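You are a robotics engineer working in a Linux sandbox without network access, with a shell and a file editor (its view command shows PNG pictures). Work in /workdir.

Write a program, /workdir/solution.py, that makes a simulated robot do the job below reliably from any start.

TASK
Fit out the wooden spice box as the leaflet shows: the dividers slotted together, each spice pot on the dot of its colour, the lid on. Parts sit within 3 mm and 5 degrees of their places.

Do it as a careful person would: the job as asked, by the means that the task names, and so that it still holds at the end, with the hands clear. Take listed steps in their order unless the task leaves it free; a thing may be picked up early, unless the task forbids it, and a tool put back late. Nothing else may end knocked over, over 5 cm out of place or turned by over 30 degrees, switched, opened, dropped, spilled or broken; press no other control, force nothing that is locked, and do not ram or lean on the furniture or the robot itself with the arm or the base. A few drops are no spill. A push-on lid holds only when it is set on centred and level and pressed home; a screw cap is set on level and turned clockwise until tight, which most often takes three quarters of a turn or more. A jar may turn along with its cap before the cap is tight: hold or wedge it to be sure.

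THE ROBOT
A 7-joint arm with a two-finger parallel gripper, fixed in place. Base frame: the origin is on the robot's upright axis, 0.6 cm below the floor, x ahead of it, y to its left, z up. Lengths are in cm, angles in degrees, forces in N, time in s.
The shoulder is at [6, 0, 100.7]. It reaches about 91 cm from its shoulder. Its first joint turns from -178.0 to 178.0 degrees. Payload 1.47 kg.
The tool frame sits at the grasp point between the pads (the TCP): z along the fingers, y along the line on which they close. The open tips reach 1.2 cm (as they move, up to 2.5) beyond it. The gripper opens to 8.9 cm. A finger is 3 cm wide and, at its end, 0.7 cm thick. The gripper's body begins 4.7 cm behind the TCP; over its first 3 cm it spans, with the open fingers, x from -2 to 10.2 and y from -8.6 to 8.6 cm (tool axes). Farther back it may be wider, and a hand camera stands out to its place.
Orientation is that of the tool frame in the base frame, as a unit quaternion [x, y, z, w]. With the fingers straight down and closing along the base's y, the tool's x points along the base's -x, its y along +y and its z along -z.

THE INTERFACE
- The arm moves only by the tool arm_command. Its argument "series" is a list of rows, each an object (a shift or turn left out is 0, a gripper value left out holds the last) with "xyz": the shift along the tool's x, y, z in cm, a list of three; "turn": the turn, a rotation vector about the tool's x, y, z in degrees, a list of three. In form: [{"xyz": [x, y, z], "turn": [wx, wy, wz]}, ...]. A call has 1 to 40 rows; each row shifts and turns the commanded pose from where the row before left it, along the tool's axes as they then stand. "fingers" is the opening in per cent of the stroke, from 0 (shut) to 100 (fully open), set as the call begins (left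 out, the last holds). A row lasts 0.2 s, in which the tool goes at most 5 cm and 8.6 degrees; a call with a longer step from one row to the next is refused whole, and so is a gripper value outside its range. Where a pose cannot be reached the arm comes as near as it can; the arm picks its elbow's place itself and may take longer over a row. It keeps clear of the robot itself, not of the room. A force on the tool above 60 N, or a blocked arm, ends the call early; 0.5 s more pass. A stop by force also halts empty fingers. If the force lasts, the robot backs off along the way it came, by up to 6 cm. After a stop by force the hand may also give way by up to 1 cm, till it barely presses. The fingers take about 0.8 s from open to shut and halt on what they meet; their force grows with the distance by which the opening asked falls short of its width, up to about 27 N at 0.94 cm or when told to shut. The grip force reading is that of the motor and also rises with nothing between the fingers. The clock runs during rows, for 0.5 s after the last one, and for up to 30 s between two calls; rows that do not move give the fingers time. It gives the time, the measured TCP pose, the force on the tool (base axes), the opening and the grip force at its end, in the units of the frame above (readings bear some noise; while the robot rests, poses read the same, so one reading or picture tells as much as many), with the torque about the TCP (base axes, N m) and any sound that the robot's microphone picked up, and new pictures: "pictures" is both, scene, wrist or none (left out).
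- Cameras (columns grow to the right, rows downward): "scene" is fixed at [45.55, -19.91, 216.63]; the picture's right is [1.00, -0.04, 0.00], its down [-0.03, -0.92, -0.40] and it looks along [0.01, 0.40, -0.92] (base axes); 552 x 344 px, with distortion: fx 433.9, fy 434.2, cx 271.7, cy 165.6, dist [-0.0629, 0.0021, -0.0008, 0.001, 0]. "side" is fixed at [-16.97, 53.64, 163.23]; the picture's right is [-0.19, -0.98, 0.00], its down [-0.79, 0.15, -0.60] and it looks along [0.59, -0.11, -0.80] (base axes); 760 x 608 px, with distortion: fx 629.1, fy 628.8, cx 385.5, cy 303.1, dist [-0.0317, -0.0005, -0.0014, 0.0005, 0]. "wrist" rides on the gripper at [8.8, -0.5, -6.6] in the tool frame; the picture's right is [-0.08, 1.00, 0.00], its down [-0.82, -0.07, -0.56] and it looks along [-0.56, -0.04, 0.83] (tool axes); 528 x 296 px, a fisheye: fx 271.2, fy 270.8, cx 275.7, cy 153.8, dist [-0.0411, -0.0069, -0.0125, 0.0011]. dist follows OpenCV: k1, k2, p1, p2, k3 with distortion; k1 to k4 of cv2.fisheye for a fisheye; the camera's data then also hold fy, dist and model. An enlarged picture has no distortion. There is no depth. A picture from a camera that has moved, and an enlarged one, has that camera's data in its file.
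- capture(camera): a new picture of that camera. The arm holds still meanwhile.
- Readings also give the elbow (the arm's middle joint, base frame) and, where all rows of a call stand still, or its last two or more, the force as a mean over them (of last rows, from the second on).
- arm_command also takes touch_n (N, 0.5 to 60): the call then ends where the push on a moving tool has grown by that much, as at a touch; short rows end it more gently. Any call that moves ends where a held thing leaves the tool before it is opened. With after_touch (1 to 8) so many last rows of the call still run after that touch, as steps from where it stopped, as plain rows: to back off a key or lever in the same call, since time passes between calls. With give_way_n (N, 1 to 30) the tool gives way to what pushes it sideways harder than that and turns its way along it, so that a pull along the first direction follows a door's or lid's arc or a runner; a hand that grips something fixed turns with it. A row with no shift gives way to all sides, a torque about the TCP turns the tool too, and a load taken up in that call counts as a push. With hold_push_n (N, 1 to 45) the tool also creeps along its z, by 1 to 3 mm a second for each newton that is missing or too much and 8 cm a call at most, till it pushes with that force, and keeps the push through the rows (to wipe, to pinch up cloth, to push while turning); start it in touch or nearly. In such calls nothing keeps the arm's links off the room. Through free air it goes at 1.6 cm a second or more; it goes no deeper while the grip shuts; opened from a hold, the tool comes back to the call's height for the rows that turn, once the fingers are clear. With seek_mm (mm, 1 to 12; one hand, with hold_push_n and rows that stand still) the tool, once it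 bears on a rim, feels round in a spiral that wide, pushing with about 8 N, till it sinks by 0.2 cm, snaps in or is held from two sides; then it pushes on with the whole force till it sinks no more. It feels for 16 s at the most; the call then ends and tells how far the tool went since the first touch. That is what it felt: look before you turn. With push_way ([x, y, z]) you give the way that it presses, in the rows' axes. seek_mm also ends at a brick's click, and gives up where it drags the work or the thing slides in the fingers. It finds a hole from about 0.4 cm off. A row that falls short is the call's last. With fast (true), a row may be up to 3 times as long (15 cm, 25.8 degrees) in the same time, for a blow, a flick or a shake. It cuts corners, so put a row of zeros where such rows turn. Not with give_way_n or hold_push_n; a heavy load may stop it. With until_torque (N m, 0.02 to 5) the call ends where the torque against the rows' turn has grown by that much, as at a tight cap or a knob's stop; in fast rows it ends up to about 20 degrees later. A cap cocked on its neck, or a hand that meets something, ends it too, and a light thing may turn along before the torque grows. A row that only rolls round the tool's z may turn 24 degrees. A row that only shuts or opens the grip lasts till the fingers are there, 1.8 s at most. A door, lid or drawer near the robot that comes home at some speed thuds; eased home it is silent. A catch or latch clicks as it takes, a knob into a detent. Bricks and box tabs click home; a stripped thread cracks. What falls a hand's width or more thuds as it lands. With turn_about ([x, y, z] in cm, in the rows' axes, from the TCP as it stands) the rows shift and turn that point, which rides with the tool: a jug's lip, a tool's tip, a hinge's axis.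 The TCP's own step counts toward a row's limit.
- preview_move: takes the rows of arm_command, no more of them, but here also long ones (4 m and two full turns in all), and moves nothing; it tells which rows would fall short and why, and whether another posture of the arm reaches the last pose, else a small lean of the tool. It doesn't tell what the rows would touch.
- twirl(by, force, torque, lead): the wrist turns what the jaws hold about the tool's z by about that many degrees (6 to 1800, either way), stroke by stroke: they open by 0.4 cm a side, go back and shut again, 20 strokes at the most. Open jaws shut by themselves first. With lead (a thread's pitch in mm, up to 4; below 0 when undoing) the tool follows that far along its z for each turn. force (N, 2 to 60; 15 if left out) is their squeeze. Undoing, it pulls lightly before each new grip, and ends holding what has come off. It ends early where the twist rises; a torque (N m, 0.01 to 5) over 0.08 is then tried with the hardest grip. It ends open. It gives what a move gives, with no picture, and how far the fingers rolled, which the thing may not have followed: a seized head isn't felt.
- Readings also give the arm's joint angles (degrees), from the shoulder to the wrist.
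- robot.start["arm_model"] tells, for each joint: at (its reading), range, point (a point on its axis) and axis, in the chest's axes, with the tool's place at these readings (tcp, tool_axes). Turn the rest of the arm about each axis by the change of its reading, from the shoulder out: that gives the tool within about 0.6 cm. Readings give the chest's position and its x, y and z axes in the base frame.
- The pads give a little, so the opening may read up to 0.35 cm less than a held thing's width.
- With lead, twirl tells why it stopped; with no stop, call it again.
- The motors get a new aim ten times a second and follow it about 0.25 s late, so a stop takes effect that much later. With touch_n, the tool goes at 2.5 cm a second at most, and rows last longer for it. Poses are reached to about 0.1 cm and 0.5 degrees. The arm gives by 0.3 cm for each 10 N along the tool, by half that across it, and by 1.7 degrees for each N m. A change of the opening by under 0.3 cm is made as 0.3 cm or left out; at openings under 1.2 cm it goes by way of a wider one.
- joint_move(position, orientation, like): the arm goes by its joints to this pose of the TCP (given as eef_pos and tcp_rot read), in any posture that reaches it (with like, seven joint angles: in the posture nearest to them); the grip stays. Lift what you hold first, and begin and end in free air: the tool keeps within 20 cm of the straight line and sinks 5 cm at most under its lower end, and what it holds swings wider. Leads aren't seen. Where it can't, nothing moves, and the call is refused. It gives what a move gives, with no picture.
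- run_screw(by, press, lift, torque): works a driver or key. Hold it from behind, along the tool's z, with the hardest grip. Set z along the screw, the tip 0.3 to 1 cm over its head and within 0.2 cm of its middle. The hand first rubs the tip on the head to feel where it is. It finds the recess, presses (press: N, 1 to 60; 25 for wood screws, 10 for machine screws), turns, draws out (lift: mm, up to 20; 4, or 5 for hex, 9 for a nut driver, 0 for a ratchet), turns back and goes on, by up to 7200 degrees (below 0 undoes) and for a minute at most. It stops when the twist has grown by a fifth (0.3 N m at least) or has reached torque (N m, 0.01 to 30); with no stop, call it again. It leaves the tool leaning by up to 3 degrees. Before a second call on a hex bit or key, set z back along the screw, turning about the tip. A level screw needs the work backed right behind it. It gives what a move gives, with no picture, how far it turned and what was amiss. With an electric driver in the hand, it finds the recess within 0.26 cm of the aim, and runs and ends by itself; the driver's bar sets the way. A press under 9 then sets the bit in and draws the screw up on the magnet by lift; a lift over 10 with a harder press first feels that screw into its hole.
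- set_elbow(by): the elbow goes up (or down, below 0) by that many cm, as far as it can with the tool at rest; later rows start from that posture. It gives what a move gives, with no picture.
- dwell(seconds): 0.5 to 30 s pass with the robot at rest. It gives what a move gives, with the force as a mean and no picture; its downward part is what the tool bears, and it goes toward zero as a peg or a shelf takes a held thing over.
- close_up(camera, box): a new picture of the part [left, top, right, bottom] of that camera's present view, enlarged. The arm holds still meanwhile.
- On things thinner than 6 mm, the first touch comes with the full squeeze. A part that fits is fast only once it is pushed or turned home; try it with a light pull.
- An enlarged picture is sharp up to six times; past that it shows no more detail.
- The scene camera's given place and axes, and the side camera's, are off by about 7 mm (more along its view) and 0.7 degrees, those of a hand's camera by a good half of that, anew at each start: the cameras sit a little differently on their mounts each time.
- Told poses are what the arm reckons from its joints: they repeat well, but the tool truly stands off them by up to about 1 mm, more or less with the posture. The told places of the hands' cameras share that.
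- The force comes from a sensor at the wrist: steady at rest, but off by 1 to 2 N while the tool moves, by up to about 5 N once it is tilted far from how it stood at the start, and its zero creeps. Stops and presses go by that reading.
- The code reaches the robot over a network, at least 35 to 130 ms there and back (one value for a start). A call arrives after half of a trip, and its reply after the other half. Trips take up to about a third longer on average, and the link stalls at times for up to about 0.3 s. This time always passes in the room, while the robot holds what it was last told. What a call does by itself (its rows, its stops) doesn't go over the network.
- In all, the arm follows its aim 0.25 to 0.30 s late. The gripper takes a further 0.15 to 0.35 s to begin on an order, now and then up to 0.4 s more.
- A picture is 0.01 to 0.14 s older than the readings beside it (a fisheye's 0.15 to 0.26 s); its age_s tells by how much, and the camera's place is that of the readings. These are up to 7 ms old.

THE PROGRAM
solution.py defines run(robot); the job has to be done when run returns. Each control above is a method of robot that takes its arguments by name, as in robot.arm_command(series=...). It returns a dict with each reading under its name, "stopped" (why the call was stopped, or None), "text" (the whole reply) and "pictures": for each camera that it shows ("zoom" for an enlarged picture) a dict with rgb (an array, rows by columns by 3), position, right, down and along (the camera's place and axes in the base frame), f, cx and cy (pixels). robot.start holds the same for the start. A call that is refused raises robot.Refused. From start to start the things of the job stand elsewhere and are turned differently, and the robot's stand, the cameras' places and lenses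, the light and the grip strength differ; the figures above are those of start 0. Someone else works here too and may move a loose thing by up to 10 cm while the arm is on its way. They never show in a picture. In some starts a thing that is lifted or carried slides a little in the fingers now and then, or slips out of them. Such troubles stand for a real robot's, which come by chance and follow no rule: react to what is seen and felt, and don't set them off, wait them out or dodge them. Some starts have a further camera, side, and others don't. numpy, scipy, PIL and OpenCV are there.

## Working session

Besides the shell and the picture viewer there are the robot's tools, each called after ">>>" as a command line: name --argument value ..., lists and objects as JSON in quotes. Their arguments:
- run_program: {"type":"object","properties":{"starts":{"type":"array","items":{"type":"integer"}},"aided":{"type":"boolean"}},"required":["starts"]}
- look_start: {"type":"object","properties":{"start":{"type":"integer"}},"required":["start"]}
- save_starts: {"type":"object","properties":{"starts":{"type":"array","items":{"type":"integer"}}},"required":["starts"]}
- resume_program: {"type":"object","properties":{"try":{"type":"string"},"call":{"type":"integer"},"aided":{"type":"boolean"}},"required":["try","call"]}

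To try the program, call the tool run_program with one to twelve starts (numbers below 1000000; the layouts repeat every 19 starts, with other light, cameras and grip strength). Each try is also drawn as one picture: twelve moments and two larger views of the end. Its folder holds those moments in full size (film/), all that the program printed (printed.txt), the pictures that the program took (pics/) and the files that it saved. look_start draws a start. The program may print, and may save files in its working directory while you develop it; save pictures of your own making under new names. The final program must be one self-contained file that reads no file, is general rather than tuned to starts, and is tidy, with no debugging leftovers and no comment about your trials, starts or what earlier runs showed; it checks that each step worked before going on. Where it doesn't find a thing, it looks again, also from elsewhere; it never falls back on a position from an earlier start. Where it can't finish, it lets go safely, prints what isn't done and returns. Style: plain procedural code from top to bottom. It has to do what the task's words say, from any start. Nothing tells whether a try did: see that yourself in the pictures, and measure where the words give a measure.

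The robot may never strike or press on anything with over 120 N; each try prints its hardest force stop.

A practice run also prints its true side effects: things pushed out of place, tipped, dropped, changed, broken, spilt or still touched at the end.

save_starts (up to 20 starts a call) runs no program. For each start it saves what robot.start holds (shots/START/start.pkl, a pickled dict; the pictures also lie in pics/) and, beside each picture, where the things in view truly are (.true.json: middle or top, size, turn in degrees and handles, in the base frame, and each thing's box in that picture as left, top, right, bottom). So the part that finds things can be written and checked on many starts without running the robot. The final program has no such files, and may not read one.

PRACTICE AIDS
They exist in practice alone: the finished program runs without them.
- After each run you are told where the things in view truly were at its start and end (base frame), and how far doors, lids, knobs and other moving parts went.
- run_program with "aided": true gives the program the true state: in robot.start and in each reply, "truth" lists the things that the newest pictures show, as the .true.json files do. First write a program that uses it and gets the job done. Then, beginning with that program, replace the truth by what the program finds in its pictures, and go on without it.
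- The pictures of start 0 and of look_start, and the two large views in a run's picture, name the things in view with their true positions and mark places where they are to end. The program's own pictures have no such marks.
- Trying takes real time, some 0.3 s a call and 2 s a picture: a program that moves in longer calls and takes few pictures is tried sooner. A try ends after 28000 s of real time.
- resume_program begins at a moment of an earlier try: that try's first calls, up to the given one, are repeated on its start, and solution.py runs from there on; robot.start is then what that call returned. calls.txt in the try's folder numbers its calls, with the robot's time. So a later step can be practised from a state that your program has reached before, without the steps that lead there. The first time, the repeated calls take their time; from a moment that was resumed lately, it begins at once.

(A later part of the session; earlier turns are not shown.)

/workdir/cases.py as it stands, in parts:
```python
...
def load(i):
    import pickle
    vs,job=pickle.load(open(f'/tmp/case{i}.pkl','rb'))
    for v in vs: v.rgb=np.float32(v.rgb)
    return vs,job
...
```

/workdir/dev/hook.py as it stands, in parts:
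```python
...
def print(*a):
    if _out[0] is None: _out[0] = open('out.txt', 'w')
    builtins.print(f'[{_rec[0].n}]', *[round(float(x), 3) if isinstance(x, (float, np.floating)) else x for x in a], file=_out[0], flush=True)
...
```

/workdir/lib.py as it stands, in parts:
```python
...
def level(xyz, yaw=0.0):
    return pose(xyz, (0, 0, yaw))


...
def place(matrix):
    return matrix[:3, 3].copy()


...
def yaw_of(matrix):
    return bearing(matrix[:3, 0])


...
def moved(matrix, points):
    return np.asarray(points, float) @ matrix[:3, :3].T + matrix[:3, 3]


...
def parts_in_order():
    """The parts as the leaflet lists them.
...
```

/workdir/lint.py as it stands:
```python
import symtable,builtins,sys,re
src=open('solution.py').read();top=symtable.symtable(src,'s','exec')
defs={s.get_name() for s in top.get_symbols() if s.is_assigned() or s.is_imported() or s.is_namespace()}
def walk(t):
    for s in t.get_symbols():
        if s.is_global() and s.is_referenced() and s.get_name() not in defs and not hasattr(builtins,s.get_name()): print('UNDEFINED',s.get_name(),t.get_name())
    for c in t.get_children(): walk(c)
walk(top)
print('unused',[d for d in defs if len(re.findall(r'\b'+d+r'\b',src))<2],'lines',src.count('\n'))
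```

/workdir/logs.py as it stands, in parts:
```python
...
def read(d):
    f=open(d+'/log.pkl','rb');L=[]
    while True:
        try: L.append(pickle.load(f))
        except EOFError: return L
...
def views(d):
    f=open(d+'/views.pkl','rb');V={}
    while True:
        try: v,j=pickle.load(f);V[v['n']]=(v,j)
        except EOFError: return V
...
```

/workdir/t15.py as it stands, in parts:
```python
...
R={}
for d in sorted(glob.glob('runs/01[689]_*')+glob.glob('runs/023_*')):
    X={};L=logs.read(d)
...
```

```bash
cd /workdir && sed -n 1250,1560p solution.py
```

```text
def is_home(job, part):
    """Checks a part that has just been let go in its seat."""
    if part.kind == "lid":
        return is_shut(job, part) or press_home(job, part) and is_shut(job, part)
    return (part.kind == "pot" or press_home(job, part)) and watch_box(job, part) and is_seated(job, part)


# ---------------------------------------------------------------- righting a part that has fallen

def set_down(job, goal):
    """Carries a held part over a pose of the hand, lowers it until it touches and lets it go; tells whether it is there."""
    travel(job, raised(goal, 3))
    job.left_at = place(job.tool)
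    if holds(job):
        feel_down(job, goal[2, 3] - 1, 3)
    there = holds(job) and norm(place(job.tool) - place(goal)) < 1.5
    let_go(job)
    return there


def lean_to_stand(held):
    """The lean of the hand at which a held pot will drop onto its base, or None."""
    lean = min(range(-20, 59, 2), key=lambda lean: max(tilt_of(hand((0, 0, 0), 0, lean) @ held), 8) + 0.1 * abs(lean))
    return lean if tilt_of(hand((0, 0, 0), 0, lean) @ held) < 36 else None


def pot_grips(job, part, frame):
    """Ways to take a fallen pot, as cost, pose of the hand and width: round its wall, or else by its ends."""
    tilt, mouth = tilt_of(frame), bearing(frame[:3, 2])
    ways = [(turn, part.width, depth, 0.8) for depth in (0.3, 1.2, 2.2, 3.2, 4.1)
            for turn in (range(0, 360, 30) if abs(tilt - 90) > 75 else (0, 180))]
    if abs(tilt - 90) < 20:
        ways += [(turn, part.high, 2.2, past) for turn in (-90, 90) for past in (0.5, -0.9)]
    grips = []
    for (turn, width, depth, past), lean in product(ways, range(-25, 56, 5)):
        grip = hand(moved(frame, -UP * depth), mouth + turn, lean) @ pose((0, 0, past - tip_reach(width)))
        held = inv(grip) @ frame
        stand = lean_to_stand(held)
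        left = 70 if stand is None else tilt_of(hand((0, 0, 0), 0, stand) @ held) + 0.2 * abs(stand)
        grips.append((left + 0.5 * abs(lean) + 10 * (abs(depth - 2.2) - past), grip, width))
    return grips


def stand_up(job, part, held):
    """Sets a pot on the empty divider rest: on its base, or else lying where the combs keep it from rolling off."""
    slots = [place(source) for source in job.sources["divider"]]
    middle = (np.min(slots, axis=0) + np.max(slots, axis=0)) / 2
    heading = outward(job, middle)
    away = heading + wrap(yaw_of(job.sources["divider"][-1]) + 90 - heading, 180)
    yaw, lean = heading + np.copysign(45, wrap(yaw_of(job.box) + 90 - heading)), lean_to_stand(held)
    if lean is None:
        lean = min(range(-20, 59, 2), key=lambda lean: abs(tilt_of(hand(middle, 0, lean) @ held) - 90) + 0.3 * abs(lean))
        mouth = bearing((hand(middle, 0, lean) @ held)[:3, 2])
        yaw = away + 180 - mouth if abs(lean) < 25 else yaw + wrap(away - mouth - yaw, 180)
    for nearer in range(5):
        goal = hand(moved(level(middle, heading), (-nearer, 0, 0)), yaw, lean) @ pose(-moved(held, -UP * part.high / 2))
        goal = raised(goal, job.table + REST_FLOOR - moved(goal @ held, drum(POT_RADIUS, -POT_HIGH, 0))[:, 2].min())
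        if in_reach(job, raised(goal, 10)):
            break
    part.laid = goal @ held if set_down(job, goal) else None


def upper_face(frame):
    """The middle of the broad face that a fallen divider shows."""
    return frame @ pose((0, 0, -DIVIDER_HIGH / 2), (np.copysign(90, -frame[2, 1]), 0, 0)) @ pose(UP * DIVIDER_THICK / 2)


def divider_grips(job, part, frame):
    """Ways to take a divider that lies flat by its long edges, as cost, pose of the hand and width."""
    grips = []
    for along, turn, lean in product((0, -5.5, 5.5, -8.4, 8.4), (0, 180), (0, -10, 10, 20, 30)):
        grip = upper_face(frame) @ hand((along, 0, -0.85), turn, lean) @ pose((0, 0, -tip_reach(part.high)))
        grip = raised(grip, 0.02 * abs(lean))
        grips.append((2 * abs(along) + 2 * abs(lean) + 0.05 * abs(wrap(yaw_of(grip) - outward(job, place(grip)))),
                      grip, part.high))
    return grips


def pinch_pose(job, corner):
    """The slanted hand, with one finger under the edge of a divider that lies across a corner of the box."""
    slant = corner @ pose(turn=(0, -45, 0)) @ pose((PINCH / 2 - 0.5, 0, tip_reach(PINCH) - 0.95))
    return min((slant @ hand((0, 0, 0), turn) for turn in (-90, 90)),
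               key=lambda grip: abs(wrap(yaw_of(grip) - outward(job, place(job.box)))))


def pinch_up(job, part, grip):
    """Takes a lying divider by its faces: one finger pins it while the other tips up its top edge."""
    set_fingers(job, PINCH)
    way = way_out(grip)
    if travel(job, pose(way * HOVER) @ grip):
        shift_by(job, -way * HOVER, LEAST_SHIFT, touch_n=4)
    if norm(place(job.tool) - place(grip)) < 0.5:
        set_fingers(job, SHUT)
        shift_by(job, 2 * UP, LEAST_SHIFT)
        set_fingers(job, SHUT)
        job.holding, job.taken_at = part.width, job.tool
    held = lift(job, part, inv(hand((1, 0, 1.3), 0)))
    if held is None:
        let_go(job, PINCH)
    return held


def turn_up(job, part, held):
    """Lays a divider that is held flat across a corner of the box, and takes it again by its faces."""
    def laying(corner):
        flat = pose(-pinch_pose(job, corner)[:3, 0]) @ corner @ pose(UP * DIVIDER_THICK / 2, (0, -90, 0))
        return max((flat @ level((0, 0, 0), turn) @ inv(held) for turn in (-90, 90)), key=tilt_of)

    def cost(corner):
        aside = abs(wrap(yaw_of(corner) - outward(job, place(job.box))))
        return abs(aside - 80) - 200 * in_reach(job, raised(laying(corner), 9), 0.6)

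    corner = min((job.box @ side @ level((0, 0, 0), 45) @ pose((8.7, 0, WALL_TOP)) for side in four_sides()), key=cost)
    return pinch_up(job, part, pinch_pose(job, corner)) if set_down(job, laying(corner)) else None


def fallen_grips(job, part, frame, prisms):
    """The grips that are in reach and leave room for the hand, the best first and no two at the same spot."""
    grips = (pot_grips if part.kind == "pot" else divider_grips)(job, part, frame)
    rooms = [room_for_hand(job, grip, width + 0.9, prisms) for _, grip, width in grips]
    kept = []
    for room, (_, grip, width) in sorted(zip(rooms, grips), key=lambda entry: entry[1][0] - 40 * min(entry[0], 0.6)):
        if (room > -0.1 and all(in_reach(job, raised(grip, up), 0.6) for up in (0, 10))
                and all(norm((grip - other)[:3, 1::2]) > 1.3 for other, _ in kept)):
            kept.append((grip, width))
    return kept


def drag_clear(job, part, frame, prisms):
    """Drags a fallen part with the finger tips to where the fingers can get at it.

    A divider goes lengthwise if there is room; crosswise it may catch in the rest and take that along.
    """
    def merit(step):
        shift = top[:3, :3] @ step
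        return (room_at(moved(top, outline) + shift, prisms) > 0, part.kind == "divider" and step[0] != 0,
                len(fallen_grips(job, part, pose(shift) @ frame, prisms)) > 0)

    if part.kind == "divider":
        top, outline = upper_face(frame), block(np.linspace(-9.5, 9.5, 20), (-0.8, 0, 0.8), [0])
    else:
        top = level(moved(frame, -UP * part.high / 2) + UP * POT_RADIUS, bearing(frame[:3, 2]) + 90)
        outline = ring(16) * 2.2 - UP * 2
    steps = job.chance.permutation([(4.5, 0, 0), (-4.5, 0, 0), (0, 1.5, 0), (0, -1.5, 0)])
    shift = top[:3, :3] @ max(steps, key=merit)
    heading = outward(job, place(top))
    goal = hand(place(top) + UP * tip_reach(SHUT), heading + wrap(yaw_of(top) - heading, 180))
    set_fingers(job, SHUT)
    if travel(job, raised(goal, HOVER)) and not feel_down(job, goal[2, 3] - 0.7, 3):
        follow(job, [job.aim] * 4 + [pose(shift * index / 12) @ job.aim for index in range(1, 13)], hold_push_n=3)
    shift_by(job, UP * HOVER, 0.8)


def is_untouched(job, part, frame):
    """Whether a pose is that of a divider's twin, which still stands in its slot of the rest."""
    if part.kind != "divider" or abs(tilt_of(frame) - 90) < 72:
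        return False
    half = UP * part.high / 2
    offsets = [np.abs(moved(inv(source) @ frame, -half) + half) for source in job.sources["divider"]]
    return any(x < 1.5 and z < 0.6 for x, _, z in offsets) and all(norm(offset) > 2 for offset in offsets)


def take_fallen(job, part, middle):
    """Looks from all sides for a part that lies near a point, and takes it or leaves it better placed.

    Gives whether it was there, and its pose in the hand if it is held ready for its seat.
    """
    job.searches += 1
    set_fingers(job, OPEN)
    changes = changes_since(job, part)
    views = [look_at(job, middle, 37)] + [look_at(job, middle, 38, turn, -11) for turn in range(-150, 151, 60)]
    views = [view for view in views if view]
    if len(views) < 4:
        return False, None
    others = {other.kind == "pot" or other.colour: other for other in [*parts_in_order(), part]}
    standing = [prism_of(other, frame) for other in others.values() for frame in spot(job, views[0], other, middle)]
    found = spot_fallen(job, views, changes, part, middle)
    if not found:
        return False, None
    _, frame = max(found, key=lambda entry: entry[0] - 8 * is_untouched(job, part, entry[1]))
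    frame = right_way_round(job, part, frame)
    job.left_at = place(frame)
    centre = moved(frame, -UP * part.high / 2)
    job.pots = [pot for pot in job.pots if norm((place(pot) - centre)[:2]) > POT_RADIUS]
    prisms = obstacles_known(job) + [prism for prism in standing if room_at(centre[None], [prism]) == 1]
    upright = part.kind == "lid" or part.kind == "divider" and tilt_of(frame) < 48
    if upright:
        grips = [(grip, part.width) for grip in [choose_grip(job, part, frame)] if grip is not None]
    else:
        grips = fallen_grips(job, part, frame, prisms)
    for grip, width in grips[:3]:
        set_fingers(job, part.opening if upright else width + 0.9)
        if not travel(job, pose(way_out(grip) * HOVER) @ grip):
            continue
        held = pick_up(job, part, frame, grip, width)
        if held is not None and not upright:
            return True, (stand_up if part.kind == "pot" else turn_up)(job, part, held)
        if held is not None or job.shut_on:
            return True, held
    if not upright:
        drag_clear(job, part, frame, prisms)
    return True, None


# ---------------------------------------------------------------- the job

def begin(robot):
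    """Everything that the steps share: the arm's state and what is known of the things so far."""
    start = robot.start
    job = SimpleNamespace(
        robot=robot, model=start["arm_model"], chest=pose(start["chest position"]), camera_error=np.eye(4),
        box=None, table=None, colours=None, overview=None, searches=0, chance=np.random.default_rng(0),
        fitted=[],  # the parts that are in their seats
        pots=[],  # the other pots in the last picture
        sources={"divider": [], "pot": [], "lid": []},  # where parts stood when they were taken
        holding=None, taken_at=None, shut_on=False,  # the last grip: its width, its pose, whether the fingers got there
        left_at=None, mishaps=[])  # where the part in work was last, and where parts were lost before
    note(job, start)
    job.chest[:3, :3] = np.array(start["chest axes"]).T
    job.shoulder = moved(job.chest, job.model["point"][1])
    job.mount = inv(job.tool) @ told_camera(start["pictures"]["wrist"])
    return job


def fetch(job, part):
    """Seeks a part where it was left, then all round the box; gives whether it was found, and its pose in the hand."""
    lookouts = sorted(moved(job.box, LOOKOUTS),
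                      key=lambda point: -sum(norm(point - place(source)) < 18 for source in job.sources[part.kind]))
    plans = []
    if job.left_at is not None:
        point = np.r_[job.left_at[:2], job.table + 2]
        job.mishaps = [point] + [other for other in job.mishaps if norm(other - point) > 8]
        plans = [(take_fallen, point)] if part.kind == "divider" else [(take_standing, point), (take_fallen, point)]
    plans += [(take_standing, point) for point in 2 * lookouts]
    plans += [(take_fallen, point) for point in job.mishaps + lookouts]
    for take, point in plans:
        if job.searches >= MOST_SEARCHES:
            break
        found, held = take(job, part, point)
        if found:
            return True, held
    return False, None


def fit_part(job, part, attempts, last_seen=None):
    """Fetches a part, seats it and checks it, starting over where a step fails."""
    job.left_at = last_seen
    for attempt in range(attempts):
        found, held = fetch(job, part)
        if not found:
            break
        if held is not None and put_in(job, part, held):
            if is_home(job, part):
                job.fitted.append(part)
                return True
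        blocked = holds(job)
        if blocked:
            set_down(job, job.taken_at)
        job.holding = None
        watch_box(job, part)
        if blocked and part.kind == "pot":
            break
    return False


def fit_pots(job, pots):
    """Fits the pots. Then it goes over them again, for those that were hemmed in or have been jolted since."""
    for _ in range(4):
        troubles = 0
        for pot in pots:
            was_in = any(other is pot for other in job.fitted)
            job.fitted = [other for other in job.fitted if other is not pot]
            if was_in and is_seated(job, pot):
                job.fitted.append(pot)
            else:
                troubles += 1
                fit_part(job, pot, 8, place(job.box @ pot.seat) if was_in else None)
        if not troubles:
            break
    return sum(part.kind == "pot" for part in job.fitted) == len(pots)


def run(robot):
    job = begin(robot)
    parts = parts_in_order()
    dividers, pots, (lid,) = ([part for part in parts if part.kind == kind] for kind in ("divider", "pot", "lid"))
    try:
        if not (find_box(job) and watch_box(job, parts[0])):
            print("The box was not found.")
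        elif all(fit_part(job, divider, 20) for divider in dividers) and fit_pots(job, pots):
            fit_part(job, lid, 12)
    except robot.Refused as refusal:
        print("The robot refused a move:", refusal)
    if holds(job):
        feel_down(job, job.table + 2, 3)
        let_go(job)
    if job.table is not None:
        rise_to(job, job.table + 25)
    missing = [part.name for part in parts if not any(other is part for other in job.fitted)]
    print("Not in place: " + ", ".join(missing) if missing else "The spice box is fitted out.")
```

```bash
cd /workdir && cat > /tmp/chk.py <<'E'
import numpy as np
D={
4000:([60.9,29.0,75.8,-48],[(63.4,31.3,76.1,132),(58.6,31.5,76.1,-138),(58.4,26.7,76.1,132),(63.2,26.5,76.1,-138)],[(61.4,38.5),(65.7,33.5),(70.3,28.6),(56.4,34.0),(61.0,28.9),(65.4,24.0),(51.5,29.5),(56.0,24.5),(60.5,19.5)],(60.9,29.1)),
4001:([48.5,-25.6,76.6,-92],[(51.9,-25.8),(48.6,-22.3),(45.2,-25.5),(48.4,-29.0)],[(55.6,-19.2),(55.2,-25.9),(55.1,-32.7),(48.9,-19.0),(48.6,-25.7),(48.3,-32.3),(42.2,-18.8),(41.9,-25.5),(41.5,-32.1)],(48.6,-25.7)),
4002:([48.1,-14.4,75.4,-89],[(44.7,-14.5),(48.1,-11.1),(51.4,-14.4),(48.2,-17.8)],[(54.6,-7.6),(54.9,-14.3),(54.8,-21.0),(48.0,-7.7),(48.0,-14.4),(48.2,-21.0),(41.3,-7.8),(41.5,-14.5),(41.5,-21.2)],(48.1,-14.5)),
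4003:([55.4,33.4,76.9,-40],[(53.2,30.9),(52.8,35.6),(57.5,36.0),(58.0,31.3)],[(54.6,42.8),(59.6,38.5),(64.8,34.3),(50.3,37.7),(55.5,33.4),(60.5,29.1),(46.0,32.5),(51.0,28.2),(56.2,24.0)],(55.4,33.4)),
4004:([47.3,-20.8,76.0,-86],[(43.9,-21.1),(47.0,-17.5),(50.6,-20.6),(47.6,-24.2)],[(53.5,-13.7),(54.0,-20.3),(54.7,-27.0),(46.9,-14.2),(47.4,-20.9),(47.7,-27.5),(40.1,-14.7),(40.7,-21.4),(41.1,-28.1)],(47.4,-20.9)),
4005:([52.2,21.7,77.0,-41],[(54.3,24.2),(54.8,19.5),(50.0,19.1),(49.7,23.9)],[(51.4,31.2),(56.6,26.8),(61.6,22.3),(47.1,26.1),(52.3,21.7),(57.3,17.3),(42.6,20.9),(47.9,16.6),(52.8,12.2)],(52.2,21.7)),
4006:([49.8,-8.5,76.5,-84],[(53.1,-8.1),(50.2,-11.8),(46.4,-8.9),(49.4,-5.1)],[(55.7,-1.1),(56.4,-7.7),(57.3,-14.4),(49.0,-1.9),(49.9,-8.4),(50.7,-15.1),(42.5,-2.5),(43.1,-9.2),(43.9,-15.9)],(49.9,-8.4)),
4007:([44.4,36.2,76.4,-39],[(42.3,33.6),(41.9,38.3),(46.5,38.8),(47.0,34.1)],[(43.5,45.6),(48.7,41.4),(53.9,37.1),(39.2,40.5),(44.4,36.2),(49.7,31.9),(35.0,35.2),(40.3,31.1),(45.4,26.8)],(44.5,36.2)),
4008:([55.2,31.2,76.1,-45],[(52.9,28.9),(52.7,33.6),(57.6,33.6),(57.6,28.9)],[(55.2,40.8),(59.9,36.0),(64.8,31.4),(50.5,35.9),(55.3,31.3),(60.0,26.5),(45.8,31.3),(50.6,26.5),(55.3,21.8)],(55.3,31.2)),
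4009:([53.1,39.1,76.6,-45],[(50.7,36.8),(50.7,41.5),(55.4,41.6),(55.5,36.8)],[(53.0,48.7),(57.8,43.8),(62.6,39.1),(48.4,43.8),(53.2,39.0),(57.9,34.3),(43.7,39.1),(48.4,34.3),(53.3,29.7)],(53.1,39.2)),
}
for s,(b,d,p,l) in D.items():
    a=np.radians(b[3]);R=np.array([[np.cos(a),-np.sin(a)],[np.sin(a),np.cos(a)]])
    loc=lambda q:(np.array(q[:2])-b[:2])@R
    e=[np.linalg.norm(loc(q)-np.array([i%3-1,1-i//3])*6.7) for i,q in enumerate(p)]
    ed=[np.linalg.norm(np.abs(loc(q))-((0,3.35) if i%2==0 else (3.35,0))) for i,q in enumerate(d)]
    print(s,'pots',round(max(e),2),'dividers',round(max(ed),2),'lid',round(np.linalg.norm(loc(l)),2))
E
python3 /tmp/chk.py; head -5 runs/026_start4008/calls.txt | cut -c1-250; for d in runs/026_*; do echo $d $(grep -c -i "left the tool" $d/calls.txt) $(grep -c -i "thud" $d/calls.txt) $(grep -c "hold_push" $d/calls.txt); done; awk 'length>120 {print NR": "length}' solution.py
python3 - <<'E'
import json,glob,collections
S=collections.defaultdict(set)
for f in glob.glob('/workdir/shots/*/pics/*.true.json'):
    j=json.load(open(f))
    for t in (j if isinstance(j,list) else j.get('things',j.get('truth',[]))):
        S[t['name'].split()[-1]].add(tuple(t.get('size',())))
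for k,v in S.items(): print(k,len(v),list(v)[:3])
E
```

```text
4000 pots 0.18 dividers 0.06 lid 0.1
4001 pots 0.22 dividers 0.1 lid 0.14
4002 pots 0.12 dividers 0.08 lid 0.1
4003 pots 0.12 dividers 0.08 lid 0.0
4004 pots 0.25 dividers 0.09 lid 0.14
4005 pots 0.2 dividers 0.1 lid 0.0
4006 pots 0.21 dividers 0.08 lid 0.14
4007 pots 0.16 dividers 0.1 lid 0.1
4008 pots 0.24 dividers 0.13 lid 0.1
4009 pots 0.21 dividers 0.15 lid 0.1
1 2.2 s arm_command
2 6.0 s joint_move
3 7.2 s arm_command
4 7.3 s close_up
5 12.7 s arm_command
runs/026_start4000 0 0 0
runs/026_start4001 0 0 0
runs/026_start4002 0 0 0
runs/026_start4003 0 0 0
runs/026_start4004 0 0 0
runs/026_start4005 0 0 0
runs/026_start4006 0 0 0
runs/026_start4007 0 0 0
runs/026_start4008 0 0 0
runs/026_start4009 0 0 0
45: 121
738: 125
791: 121
853: 121
1261: 124
1302: 121
box 1 [(22.7, 22.7, 4.0)]
divider 1 [(19.3, 0.6, 3.0)]
pot 1 [(4.9, 4.9, 4.4)]
lid 1 [(22.7, 22.7, 6.5)]
tray 16 [(27.8, 27.8, 1.3), (26.3, 26.3, 1.3), (27.1, 27.1, 1.4)]
rest 1 [(21.0, 12.8, 1.6)]
```

```bash
cd /workdir && cat raw.py; cat logs.py | head -40; python3 - <<'E'
import glob
for s in (4000,4002,4008,4009):
    L=[l.split() for l in open(f'/workdir/runs/026_start{s}/calls.txt')]
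    out='';n=0
    for l in L:
        if l[3]=='close_up': out+=f'{n}[{l[0]}] ';n=0
        else: n+=1
    print(s,out);print()
E
```

```text
import sys,glob,cv2,numpy as np,logs
d='runs/'+sys.argv[1];a,b,st=int(sys.argv[2]),int(sys.argv[3]),int(sys.argv[4]) if len(sys.argv)>4 else 1
ns=[int(l.split()[0]) for l in open(d+'/calls.txt') if 'close_up' in l]
fs=sorted(glob.glob(d+'/pics/*zoom.png'),key=lambda f:int(f.split('/')[-1].split('_')[0]))
print(len(ns),len(fs))
ims=[]
for n,f in [(n,f) for n,f in zip(ns[::-1],fs[::-1]) if a<=n<=b][::-1][::st]:
    im=np.uint8(255*(cv2.imread(f)/255)**.7);im=cv2.resize(im,(256,int(256*im.shape[0]/im.shape[1])),interpolation=cv2.INTER_AREA);cv2.putText(im,str(n),(3,14),0,.55,(0,255,255),2);ims.append(im)
logs.sheet(ims,7)
import pickle
def read(d):
    f=open(d+'/log.pkl','rb');L=[]
    while True:
        try: L.append(pickle.load(f))
        except EOFError: return L
import cv2, numpy as np
from types import SimpleNamespace as NS
def fits(d):
    f=open(d+'/fits.pkl','rb');L=[]
    while True:
        try: x=pickle.load(f)
        except EOFError: return L
        x=NS(**x);x.d=d;x.job=NS(**x.job) if x.job else None;L.append(x)
import functools,glob
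@functools.lru_cache(None)
def pics(d):
    ns=[i for i,l in enumerate(read(d)) if l[0]=='close_up']
    return dict(zip(ns[::-1],sorted(glob.glob(d+'/pics/*zoom.png'),key=lambda f:-int(f.split('/')[-1].split('_')[0]))))
def view(x):
    v=NS(**x.view);v.rgb=np.float32(cv2.imread(pics(x.d)[x.n])[...,::-1]);return v
@functools.lru_cache(None)
def views(d):
    f=open(d+'/views.pkl','rb');V={}
    while True:
        try: v,j=pickle.load(f);V[v['n']]=(v,j)
        except EOFError: return V
def at(d,n):
    v,j=views(d)[n];return view(NS(view=v,d=d,n=n)),NS(**j)
def draw(v,items,g=.7):
    from lib import pixels,moved
    im=np.uint8(255*(v.rgb[...,::-1]/255)**g).copy()
    for (P,E),c in zip(items,[(0,0,255),(0,255,0),(255,0,255),(255,255,0)]*5):
        for p in pixels(v,moved(P,E[:,0])): cv2.circle(im,tuple(np.int32(p*16)),10,c,-1,cv2.LINE_AA,4)
    return im
def sheet(ims,cols=4,out='pics/m.png'):
    h=max(i.shape[0] for i in ims);w=max(i.shape[1] for i in ims);cols=min(cols,len(ims))
    M=np.zeros((-(-len(ims)//cols)*h,cols*w,3),np.uint8)
    for k,i in enumerate(ims): M[k//cols*h:k//cols*h+i.shape[0],k%cols*w:k%cols*w+i.shape[1]]=i
    k=min(1,1700/M.shape[1]);cv2.imwrite(out,cv2.resize(M,None,fx=k,fy=k,interpolation=cv2.INTER_AREA))
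4000 3[4] 1[6] 1[8] 1[10] 2[13] 2[16] 1[18] 1[20] 1[22] 2[25] 2[28] 6[35] 1[37] 1[39] 1[41] 10[52] 1[54] 2[57] 2[60] 6[67] 1[69] 1[71] 10[82] 1[84] 2[87] 2[90] 6[97] 1[99] 1[101] 10[112] 1[114] 2[117] 2[120] 6[127] 1[129] 1[131] 1[133] 10[144] 1[146] 1[148] 2[151] 2[154] 6[161] 1[163] 5[169] 1[171] 2[174] 2[177] 6[184] 1[186] 5[192] 1[194] 3[198] 2[201] 6[208] 1[210] 5[216] 1[218] 2[221] 2[224] 6[231] 1[233] 5[239] 1[241] 2[244] 2[247] 6[254] 1[256] 5[262] 1[264] 2[267] 2[270] 6[277] 5[283] 1[285] 3[289] 2[292] 6[299] 1[301] 5[307] 1[309] 2[312] 2[315] 6[322] 1[324] 5[330] 1[332] 2[335] 2[338] 6[345] 1[347] 5[353] 1[355] 2[358] 2[361] 6[368] 1[370] 7[378] 1[380] 

4002 3[4] 1[6] 1[8] 1[10] 2[13] 2[16] 3[20] 1[22] 1[24] 2[27] 2[30] 6[37] 1[39] 1[41] 1[43] 10[54] 1[56] 2[59] 2[62] 6[69] 1[71] 1[73] 1[75] 1[77] 10[88] 1[90] 3[94] 2[97] 6[104] 1[106] 1[108] 10[119] 1[121] 2[124] 2[127] 6[134] 1[136] 1[138] 10[149] 1[151] 1[153] 2[156] 2[159] 6[166] 1[168] 5[174] 1[176] 2[179] 3[183] 6[190] 5[196] 1[198] 2[201] 2[204] 6[211] 5[217] 1[219] 2[222] 2[225] 2[228] 2[231] 2[234] 1[236] 2[239] 2[242] 1[244] 2[247] 2[250] 2[253] 2[256] 6[263] 5[269] 1[271] 2[274] 3[278] 6[285] 5[291] 1[293] 2[296] 2[299] 6[306] 5[312] 1[314] 2[317] 2[320] 6[327] 1[329] 5[335] 1[337] 2[340] 3[344] 6[351] 5[357] 1[359] 2[362] 2[365] 6[372] 5[378] 1[380] 2[383] 2[386] 6[393] 5[399] 1[401] 

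4008 3[4] 1[6] 1[8] 1[10] 2[13] 2[16] 1[18] 1[20] 1[22] 2[25] 2[28] 6[35] 1[37] 1[39] 1[41] 10[52] 1[54] 2[57] 2[60] 6[67] 1[69] 10[80] 1[82] 2[85] 2[88] 9[98] 2[101] 1[103] 1[105] 1[107] 2[110] 1[112] 1[114] 1[116] 1[118] 9[128] 1[130] 1[132] 10[143] 1[145] 2[148] 2[151] 6[158] 1[160] 1[162] 10[173] 1[175] 1[177] 2[180] 2[183] 6[190] 1[192] 5[198] 1[200] 2[203] 2[206] 6[213] 5[219] 2[222] 2[225] 2[228] 6[235] 1[237] 5[243] 1[245] 2[248] 2[251] 6[258] 5[264] 1[266] 2[269] 2[272] 6[279] 5[285] 2[288] 2[291] 2[294] 6[301] 5[307] 1[309] 2[312] 2[315] 6[322] 1[324] 5[330] 1[332] 2[335] 2[338] 9[348] 1[350] 2[353] 2[356] 6[363] 5[369] 1[371] 3[375] 2[378] 6[385] 1[387] 1[389] 5[395] 1[397] 2[400] 2[403] 6[410] 1[412] 5[418] 2[421] 

4009 3[4] 1[6] 1[8] 1[10] 2[13] 2[16] 1[18] 1[20] 1[22] 2[25] 2[28] 6[35] 1[37] 1[39] 1[41] 10[52] 1[54] 2[57] 2[60] 6[67] 1[69] 10[80] 1[82] 2[85] 2[88] 6[95] 1[97] 1[99] 1[101] 1[103] 10[114] 1[116] 2[119] 2[122] 6[129] 1[131] 10[142] 1[144] 1[146] 2[149] 2[152] 6[159] 1[161] 1[163] 5[169] 1[171] 3[175] 2[178] 6[185] 1[187] 5[193] 1[195] 2[198] 2[201] 6[208] 1[210] 1[212] 5[218] 1[220] 2[223] 2[226] 6[233] 1[235] 1[237] 1[239] 1[241] 5[247] 1[249] 2[252] 2[255] 6[262] 1[264] 1[266] 5[272] 1[274] 3[278] 2[281] 2[284] 2[287] 2[290] 6[297] 1[299] 1[301] 5[307] 1[309] 2[312] 2[315] 6[322] 1[324] 5[330] 1[332] 2[335] 2[338] 6[345] 1[347] 5[353] 1[355] 2[358] 2[361] 6[368] 1[370] 5[376] 1[378] 2[381] 2[384] 6[391] 1[393] 5[399] 1[401] 
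```

```bash
cd /workdir && cat > /tmp/bias.py <<'E'
import sys,glob,numpy as np,logs
from lib import *
np.set_printoptions(precision=2,suppress=True,linewidth=200)
A=[];O=[]
for d in sorted(glob.glob('runs/023_*')):
    L=logs.read(d);T=[r['truth'] for _,_,r in L if r.get('truth') and any('wooden' in t['name'] for t in r['truth'])][-1]
    b=[t for t in T if 'wooden' in t['name']][0]
    V=logs.views(d)
    B=level(np.subtract(b['centre'],(0,0,1.2)),yaw_of(V[max(V)][1]['box']))
    E=[]
    for p in parts_in_order():
        if p.kind=='pot':
            t=[t for t in T if 'pot' in t['name'] and p.colour in t['name']][0]
            E.append((moved(inv(B),t['centre'])-place(p.seat))[:2])
    A.append(E)
    print(d[-4:],b['centre'],np.mean(E,0),norm(E,axis=1))
A=np.array(A);print(A.mean(0).T);print(A.std(0).T)
E
PYTHONPATH=.:$PYTHONPATH python3 /tmp/bias.py
```

```text
1008 [62.0, 21.6, 76.5] [0.04 0.09] [0.08 0.06 0.16 0.14 0.1  0.09 0.12 0.14 0.12]
2014 [53.3, 39.3, 76.6] [0.02 0.05] [0.03 0.2  0.03 0.08 0.14 0.1  0.08 0.02 0.03]
2020 [55.1, 22.2, 76.9] [-0.04  0.02] [0.06 0.11 0.16 0.06 0.14 0.16 0.06 0.04 0.06]
2022 [63.5, 24.6, 75.6] [-0.02 -0.  ] [0.09 0.06 0.06 0.09 0.1  0.06 0.05 0.06 0.09]
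2027 [55.0, 33.2, 76.9] [-0.03  0.02] [0.08 0.11 0.07 0.11 0.   0.04 0.06 0.17 0.07]
2028 [47.3, -20.9, 76.0] [ 0.01 -0.05] [0.12 0.09 0.05 0.04 0.1  0.07 0.05 0.04 0.05]
2029 [52.2, 21.7, 77.0] [-0.04 -0.05] [0.1  0.07 0.17 0.07 0.1  0.09 0.1  0.04 0.05]
2030 [49.8, -8.5, 76.5] [-0.01  0.08] [0.15 0.05 0.06 0.11 0.   0.12 0.2  0.18 0.07]
2031 [44.3, 36.1, 76.4] [ 0.   -0.07] [0.09 0.09 0.18 0.06 0.   0.05 0.11 0.05 0.07]
2032 [55.4, 31.4, 76.1] [-0.01  0.01] [0.09 0.04 0.13 0.14 0.1  0.12 0.05 0.09 0.09]
[[-0.03 -0.02 -0.02  0.02  0.01 -0.01 -0.02 -0.01  0.02]
 [-0.01  0.01 -0.02 -0.01  0.03  0.03  0.01  0.02  0.03]]
[[0.04 0.06 0.07 0.05 0.06 0.05 0.05 0.04 0.05]
 [0.08 0.07 0.09 0.08 0.07 0.07 0.08 0.09 0.04]]
```

```bash
cd /workdir && python3 raw.py 026_start4002 217 263 && cp pics/m.png pics/m1.png && python3 raw.py 026_start4008 80 143 && cp pics/m.png pics/m2.png && python3 raw.py 026_start4008 330 363 && cp pics/m.png pics/m3.png && python3 raw.py 026_start4009 272 297 && cp pics/m.png pics/m4.png && python3 -c "
import cv2,numpy as np
ims=[cv2.imread(f'pics/m{i}.png') for i in (1,2,3,4)]
w=max(i.shape[1] for i in ims)
cv2.imwrite('pics/m.png',np.vstack([np.pad(i,((0,10),(0,w-i.shape[1]),(0,0))) for i in ims]))"
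```

```text
104 104
108 108
108 108
109 109
```

View /workdir/pics/m.png

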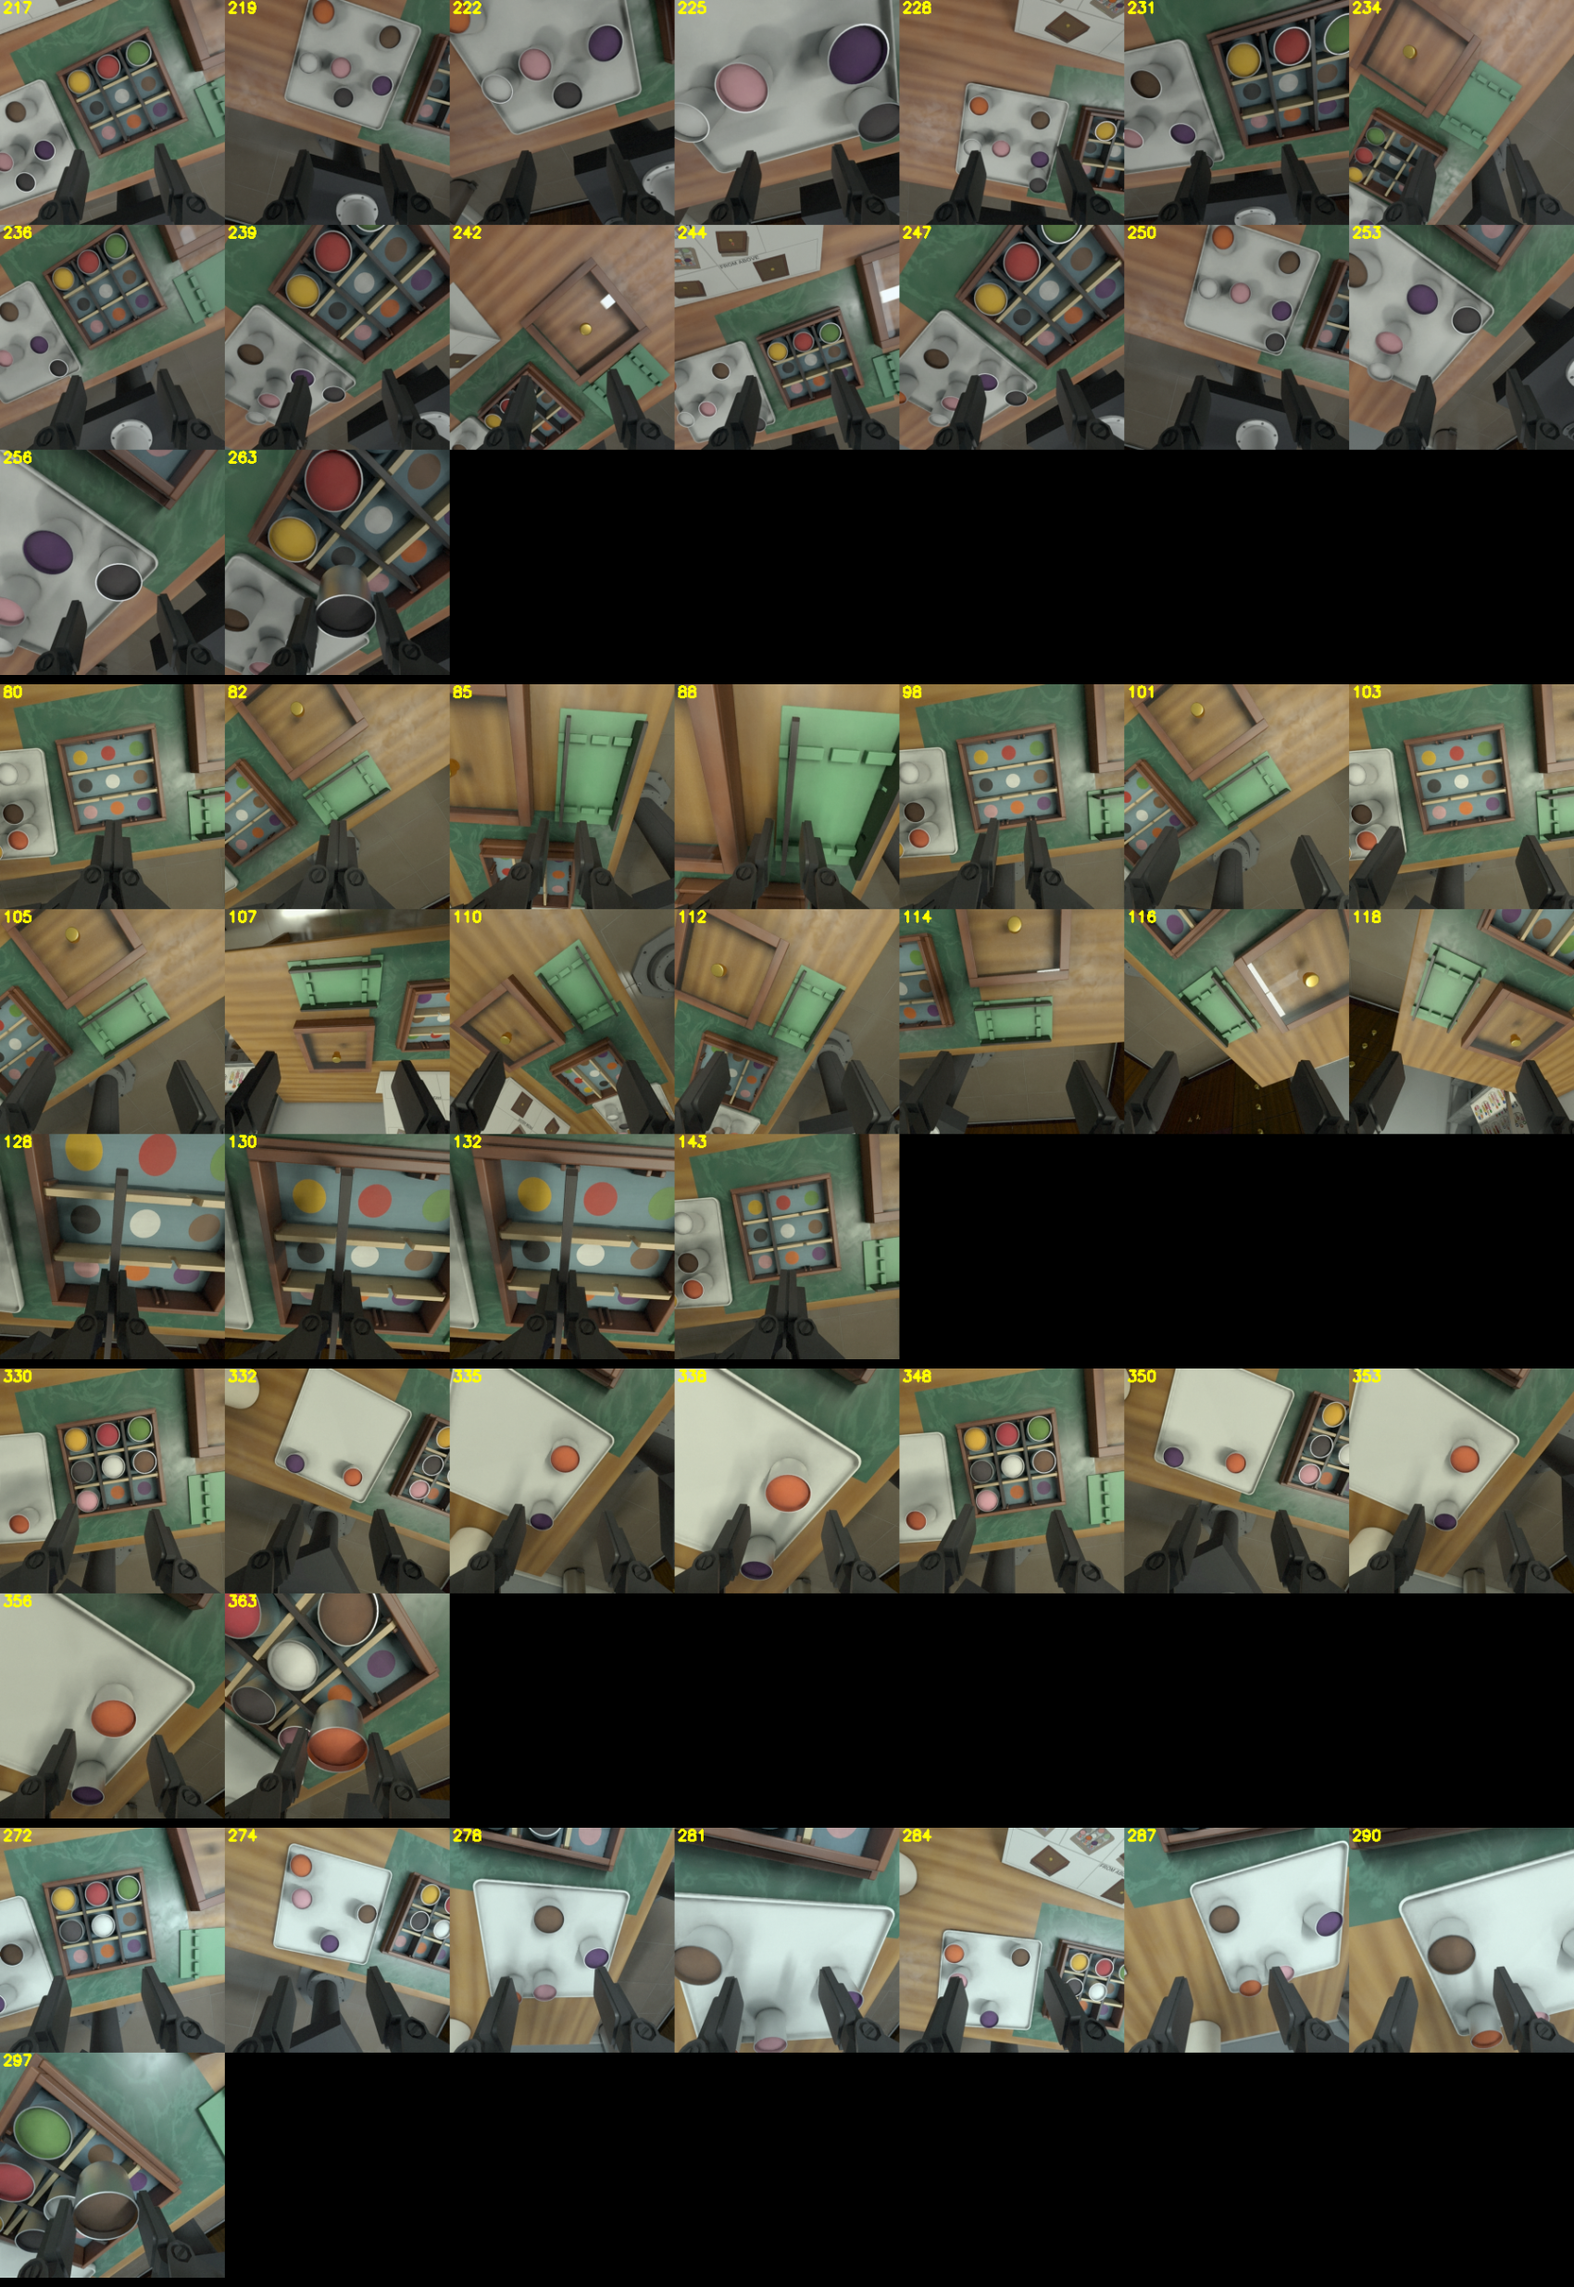

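```bash
cd /workdir && cp solution.py /tmp/solution_026.py && cat ed.py build.sh; ls src; for n in 45 738 791 853 1261 1302; do grep -nF -- "$(sed -n ${n}p solution.py)" src/*.py | cut -c1-170; done; cat dev/drop.py
```

```text
import re
def sub(f,a,b):
    f='src/'+f+'.py';s=open(f).read()
    assert s.count(a)==1,(f,a,s.count(a))
    open(f,'w').write(s.replace(a,b))
def func(f,name,new):
    """replace a top-level function by new text"""
    f='src/'+f+'.py';s=open(f).read()
    m=re.search(r'^def '+name+r'\(.*?(?=^\n\n\S|\Z)',s,re.S|re.M);assert m,name
    new=new.strip('\n')+'\n' if new.strip() else ''
    s=s[:m.start()]+new+s[m.end():]
    open(f,'w').write(re.sub(r'\n{4,}','\n\n\n',s))
#!/bin/bash
cd /workdir
if [ -z "$1" ]; then cat src/[0-9]*.py | grep -v '# DEV' > solution.py; else cat src/[0-9]*.py dev/hook.py "$@" > solution.py; fi
cat src/[0-9]*.py > lib.py
python3 -m py_compile solution.py
python3 lint.py
10_base.py
20_see.py
30_box.py
40_parts.py
45_fallen.py
50_handle.py
60_recover.py
80_begin.py
src/10_base.py:45:FINGER_OUTLINE = ((0, 0), (0, 0.35), (0, 0.7), (1.5, 0.85), (3, 1.0), (4.2, 1.8), (6, 3.3))  # from the tip; from the pad
src/40_parts.py:138:    return np.log(rgb + 8 + 0.8 * np.mean(rgb, axis=-1, keepdims=True)) @ [[1, -0.3, 0.05], [-1, -0.3, 0.05], [0, 0.6, 0.05]]
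src/40_parts.py:193:               if norm(hue(colours_at(view, moved(knob, ring(8) * 0.6)).mean(axis=0)) - hue(job.colours["brass"])) < 0.2]
src/45_fallen.py:38:            marks += [(EDGE, middle + sign * DIVIDER_HALF * x + up * z, z, face, sign * x, 0.4) for up in (-0.8, 0, 0.8)]
src/60_recover.py:6:    """Carries a held part over a pose of the hand, lowers it until it touches and lets it go; tells whether it is there."""
src/60_recover.py:48:        lean = min(range(-20, 59, 2), key=lambda lean: abs(tilt_of(hand(middle, 0, lean) @ held) - 90) + 0.3 * abs(lean))
P_DROP=dict(divider=.35,pot=.5,lid=.9);MOST_SEARCHES=22
_arm={'n':None,'done':set()};_rng=[None]
_pick=pick_up
def pick_up(job,part,*a):
    if _rng[0] is None: _rng[0]=np.random.default_rng(int(abs(job.robot.start['pictures']['wrist']['f'])*1000))
    _arm['n']=None
    if part.name not in _arm['done']:
        _arm['done'].add(part.name)
        if _rng[0].random()<P_DROP[part.kind]: _arm['n']=int(_rng[0].integers(7,22));_arm['part']=part
    return _pick(job,part,*a)
_follow=follow
def follow(job,path,**o):
    if _arm['n'] is None or o or not holds(job): return _follow(job,path,**o)
    k=_arm['n']
    if k>=len(path): _arm['n']-=len(path);return _follow(job,path)
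    _arm['n']=None
    if k: _follow(job,path[:k])
    _follow(job,path[k:k+3],fingers=100*(job.holding+.45)/OPEN)
    _follow(job,[job.aim]*5)
    _follow(job,[job.aim]*5,fingers=0)
    p=_arm['part'];T=[t for t in job.readings.get('truth',[]) if p.kind in t['name'] and (p.colour in t['name'] or p.kind=='lid')]
    print('EVENT INJ',p.name.split()[-2:][0],*[f"{np.round(moved(inv(job.box),t['centre']),1).tolist()}t{t['tilt']}".replace(' ','') for t in sorted(T,key=lambda t:norm(t['centre']-place(job.tool))-t['tilt'])[:1]])
    return False
run=_wrap(run)
```

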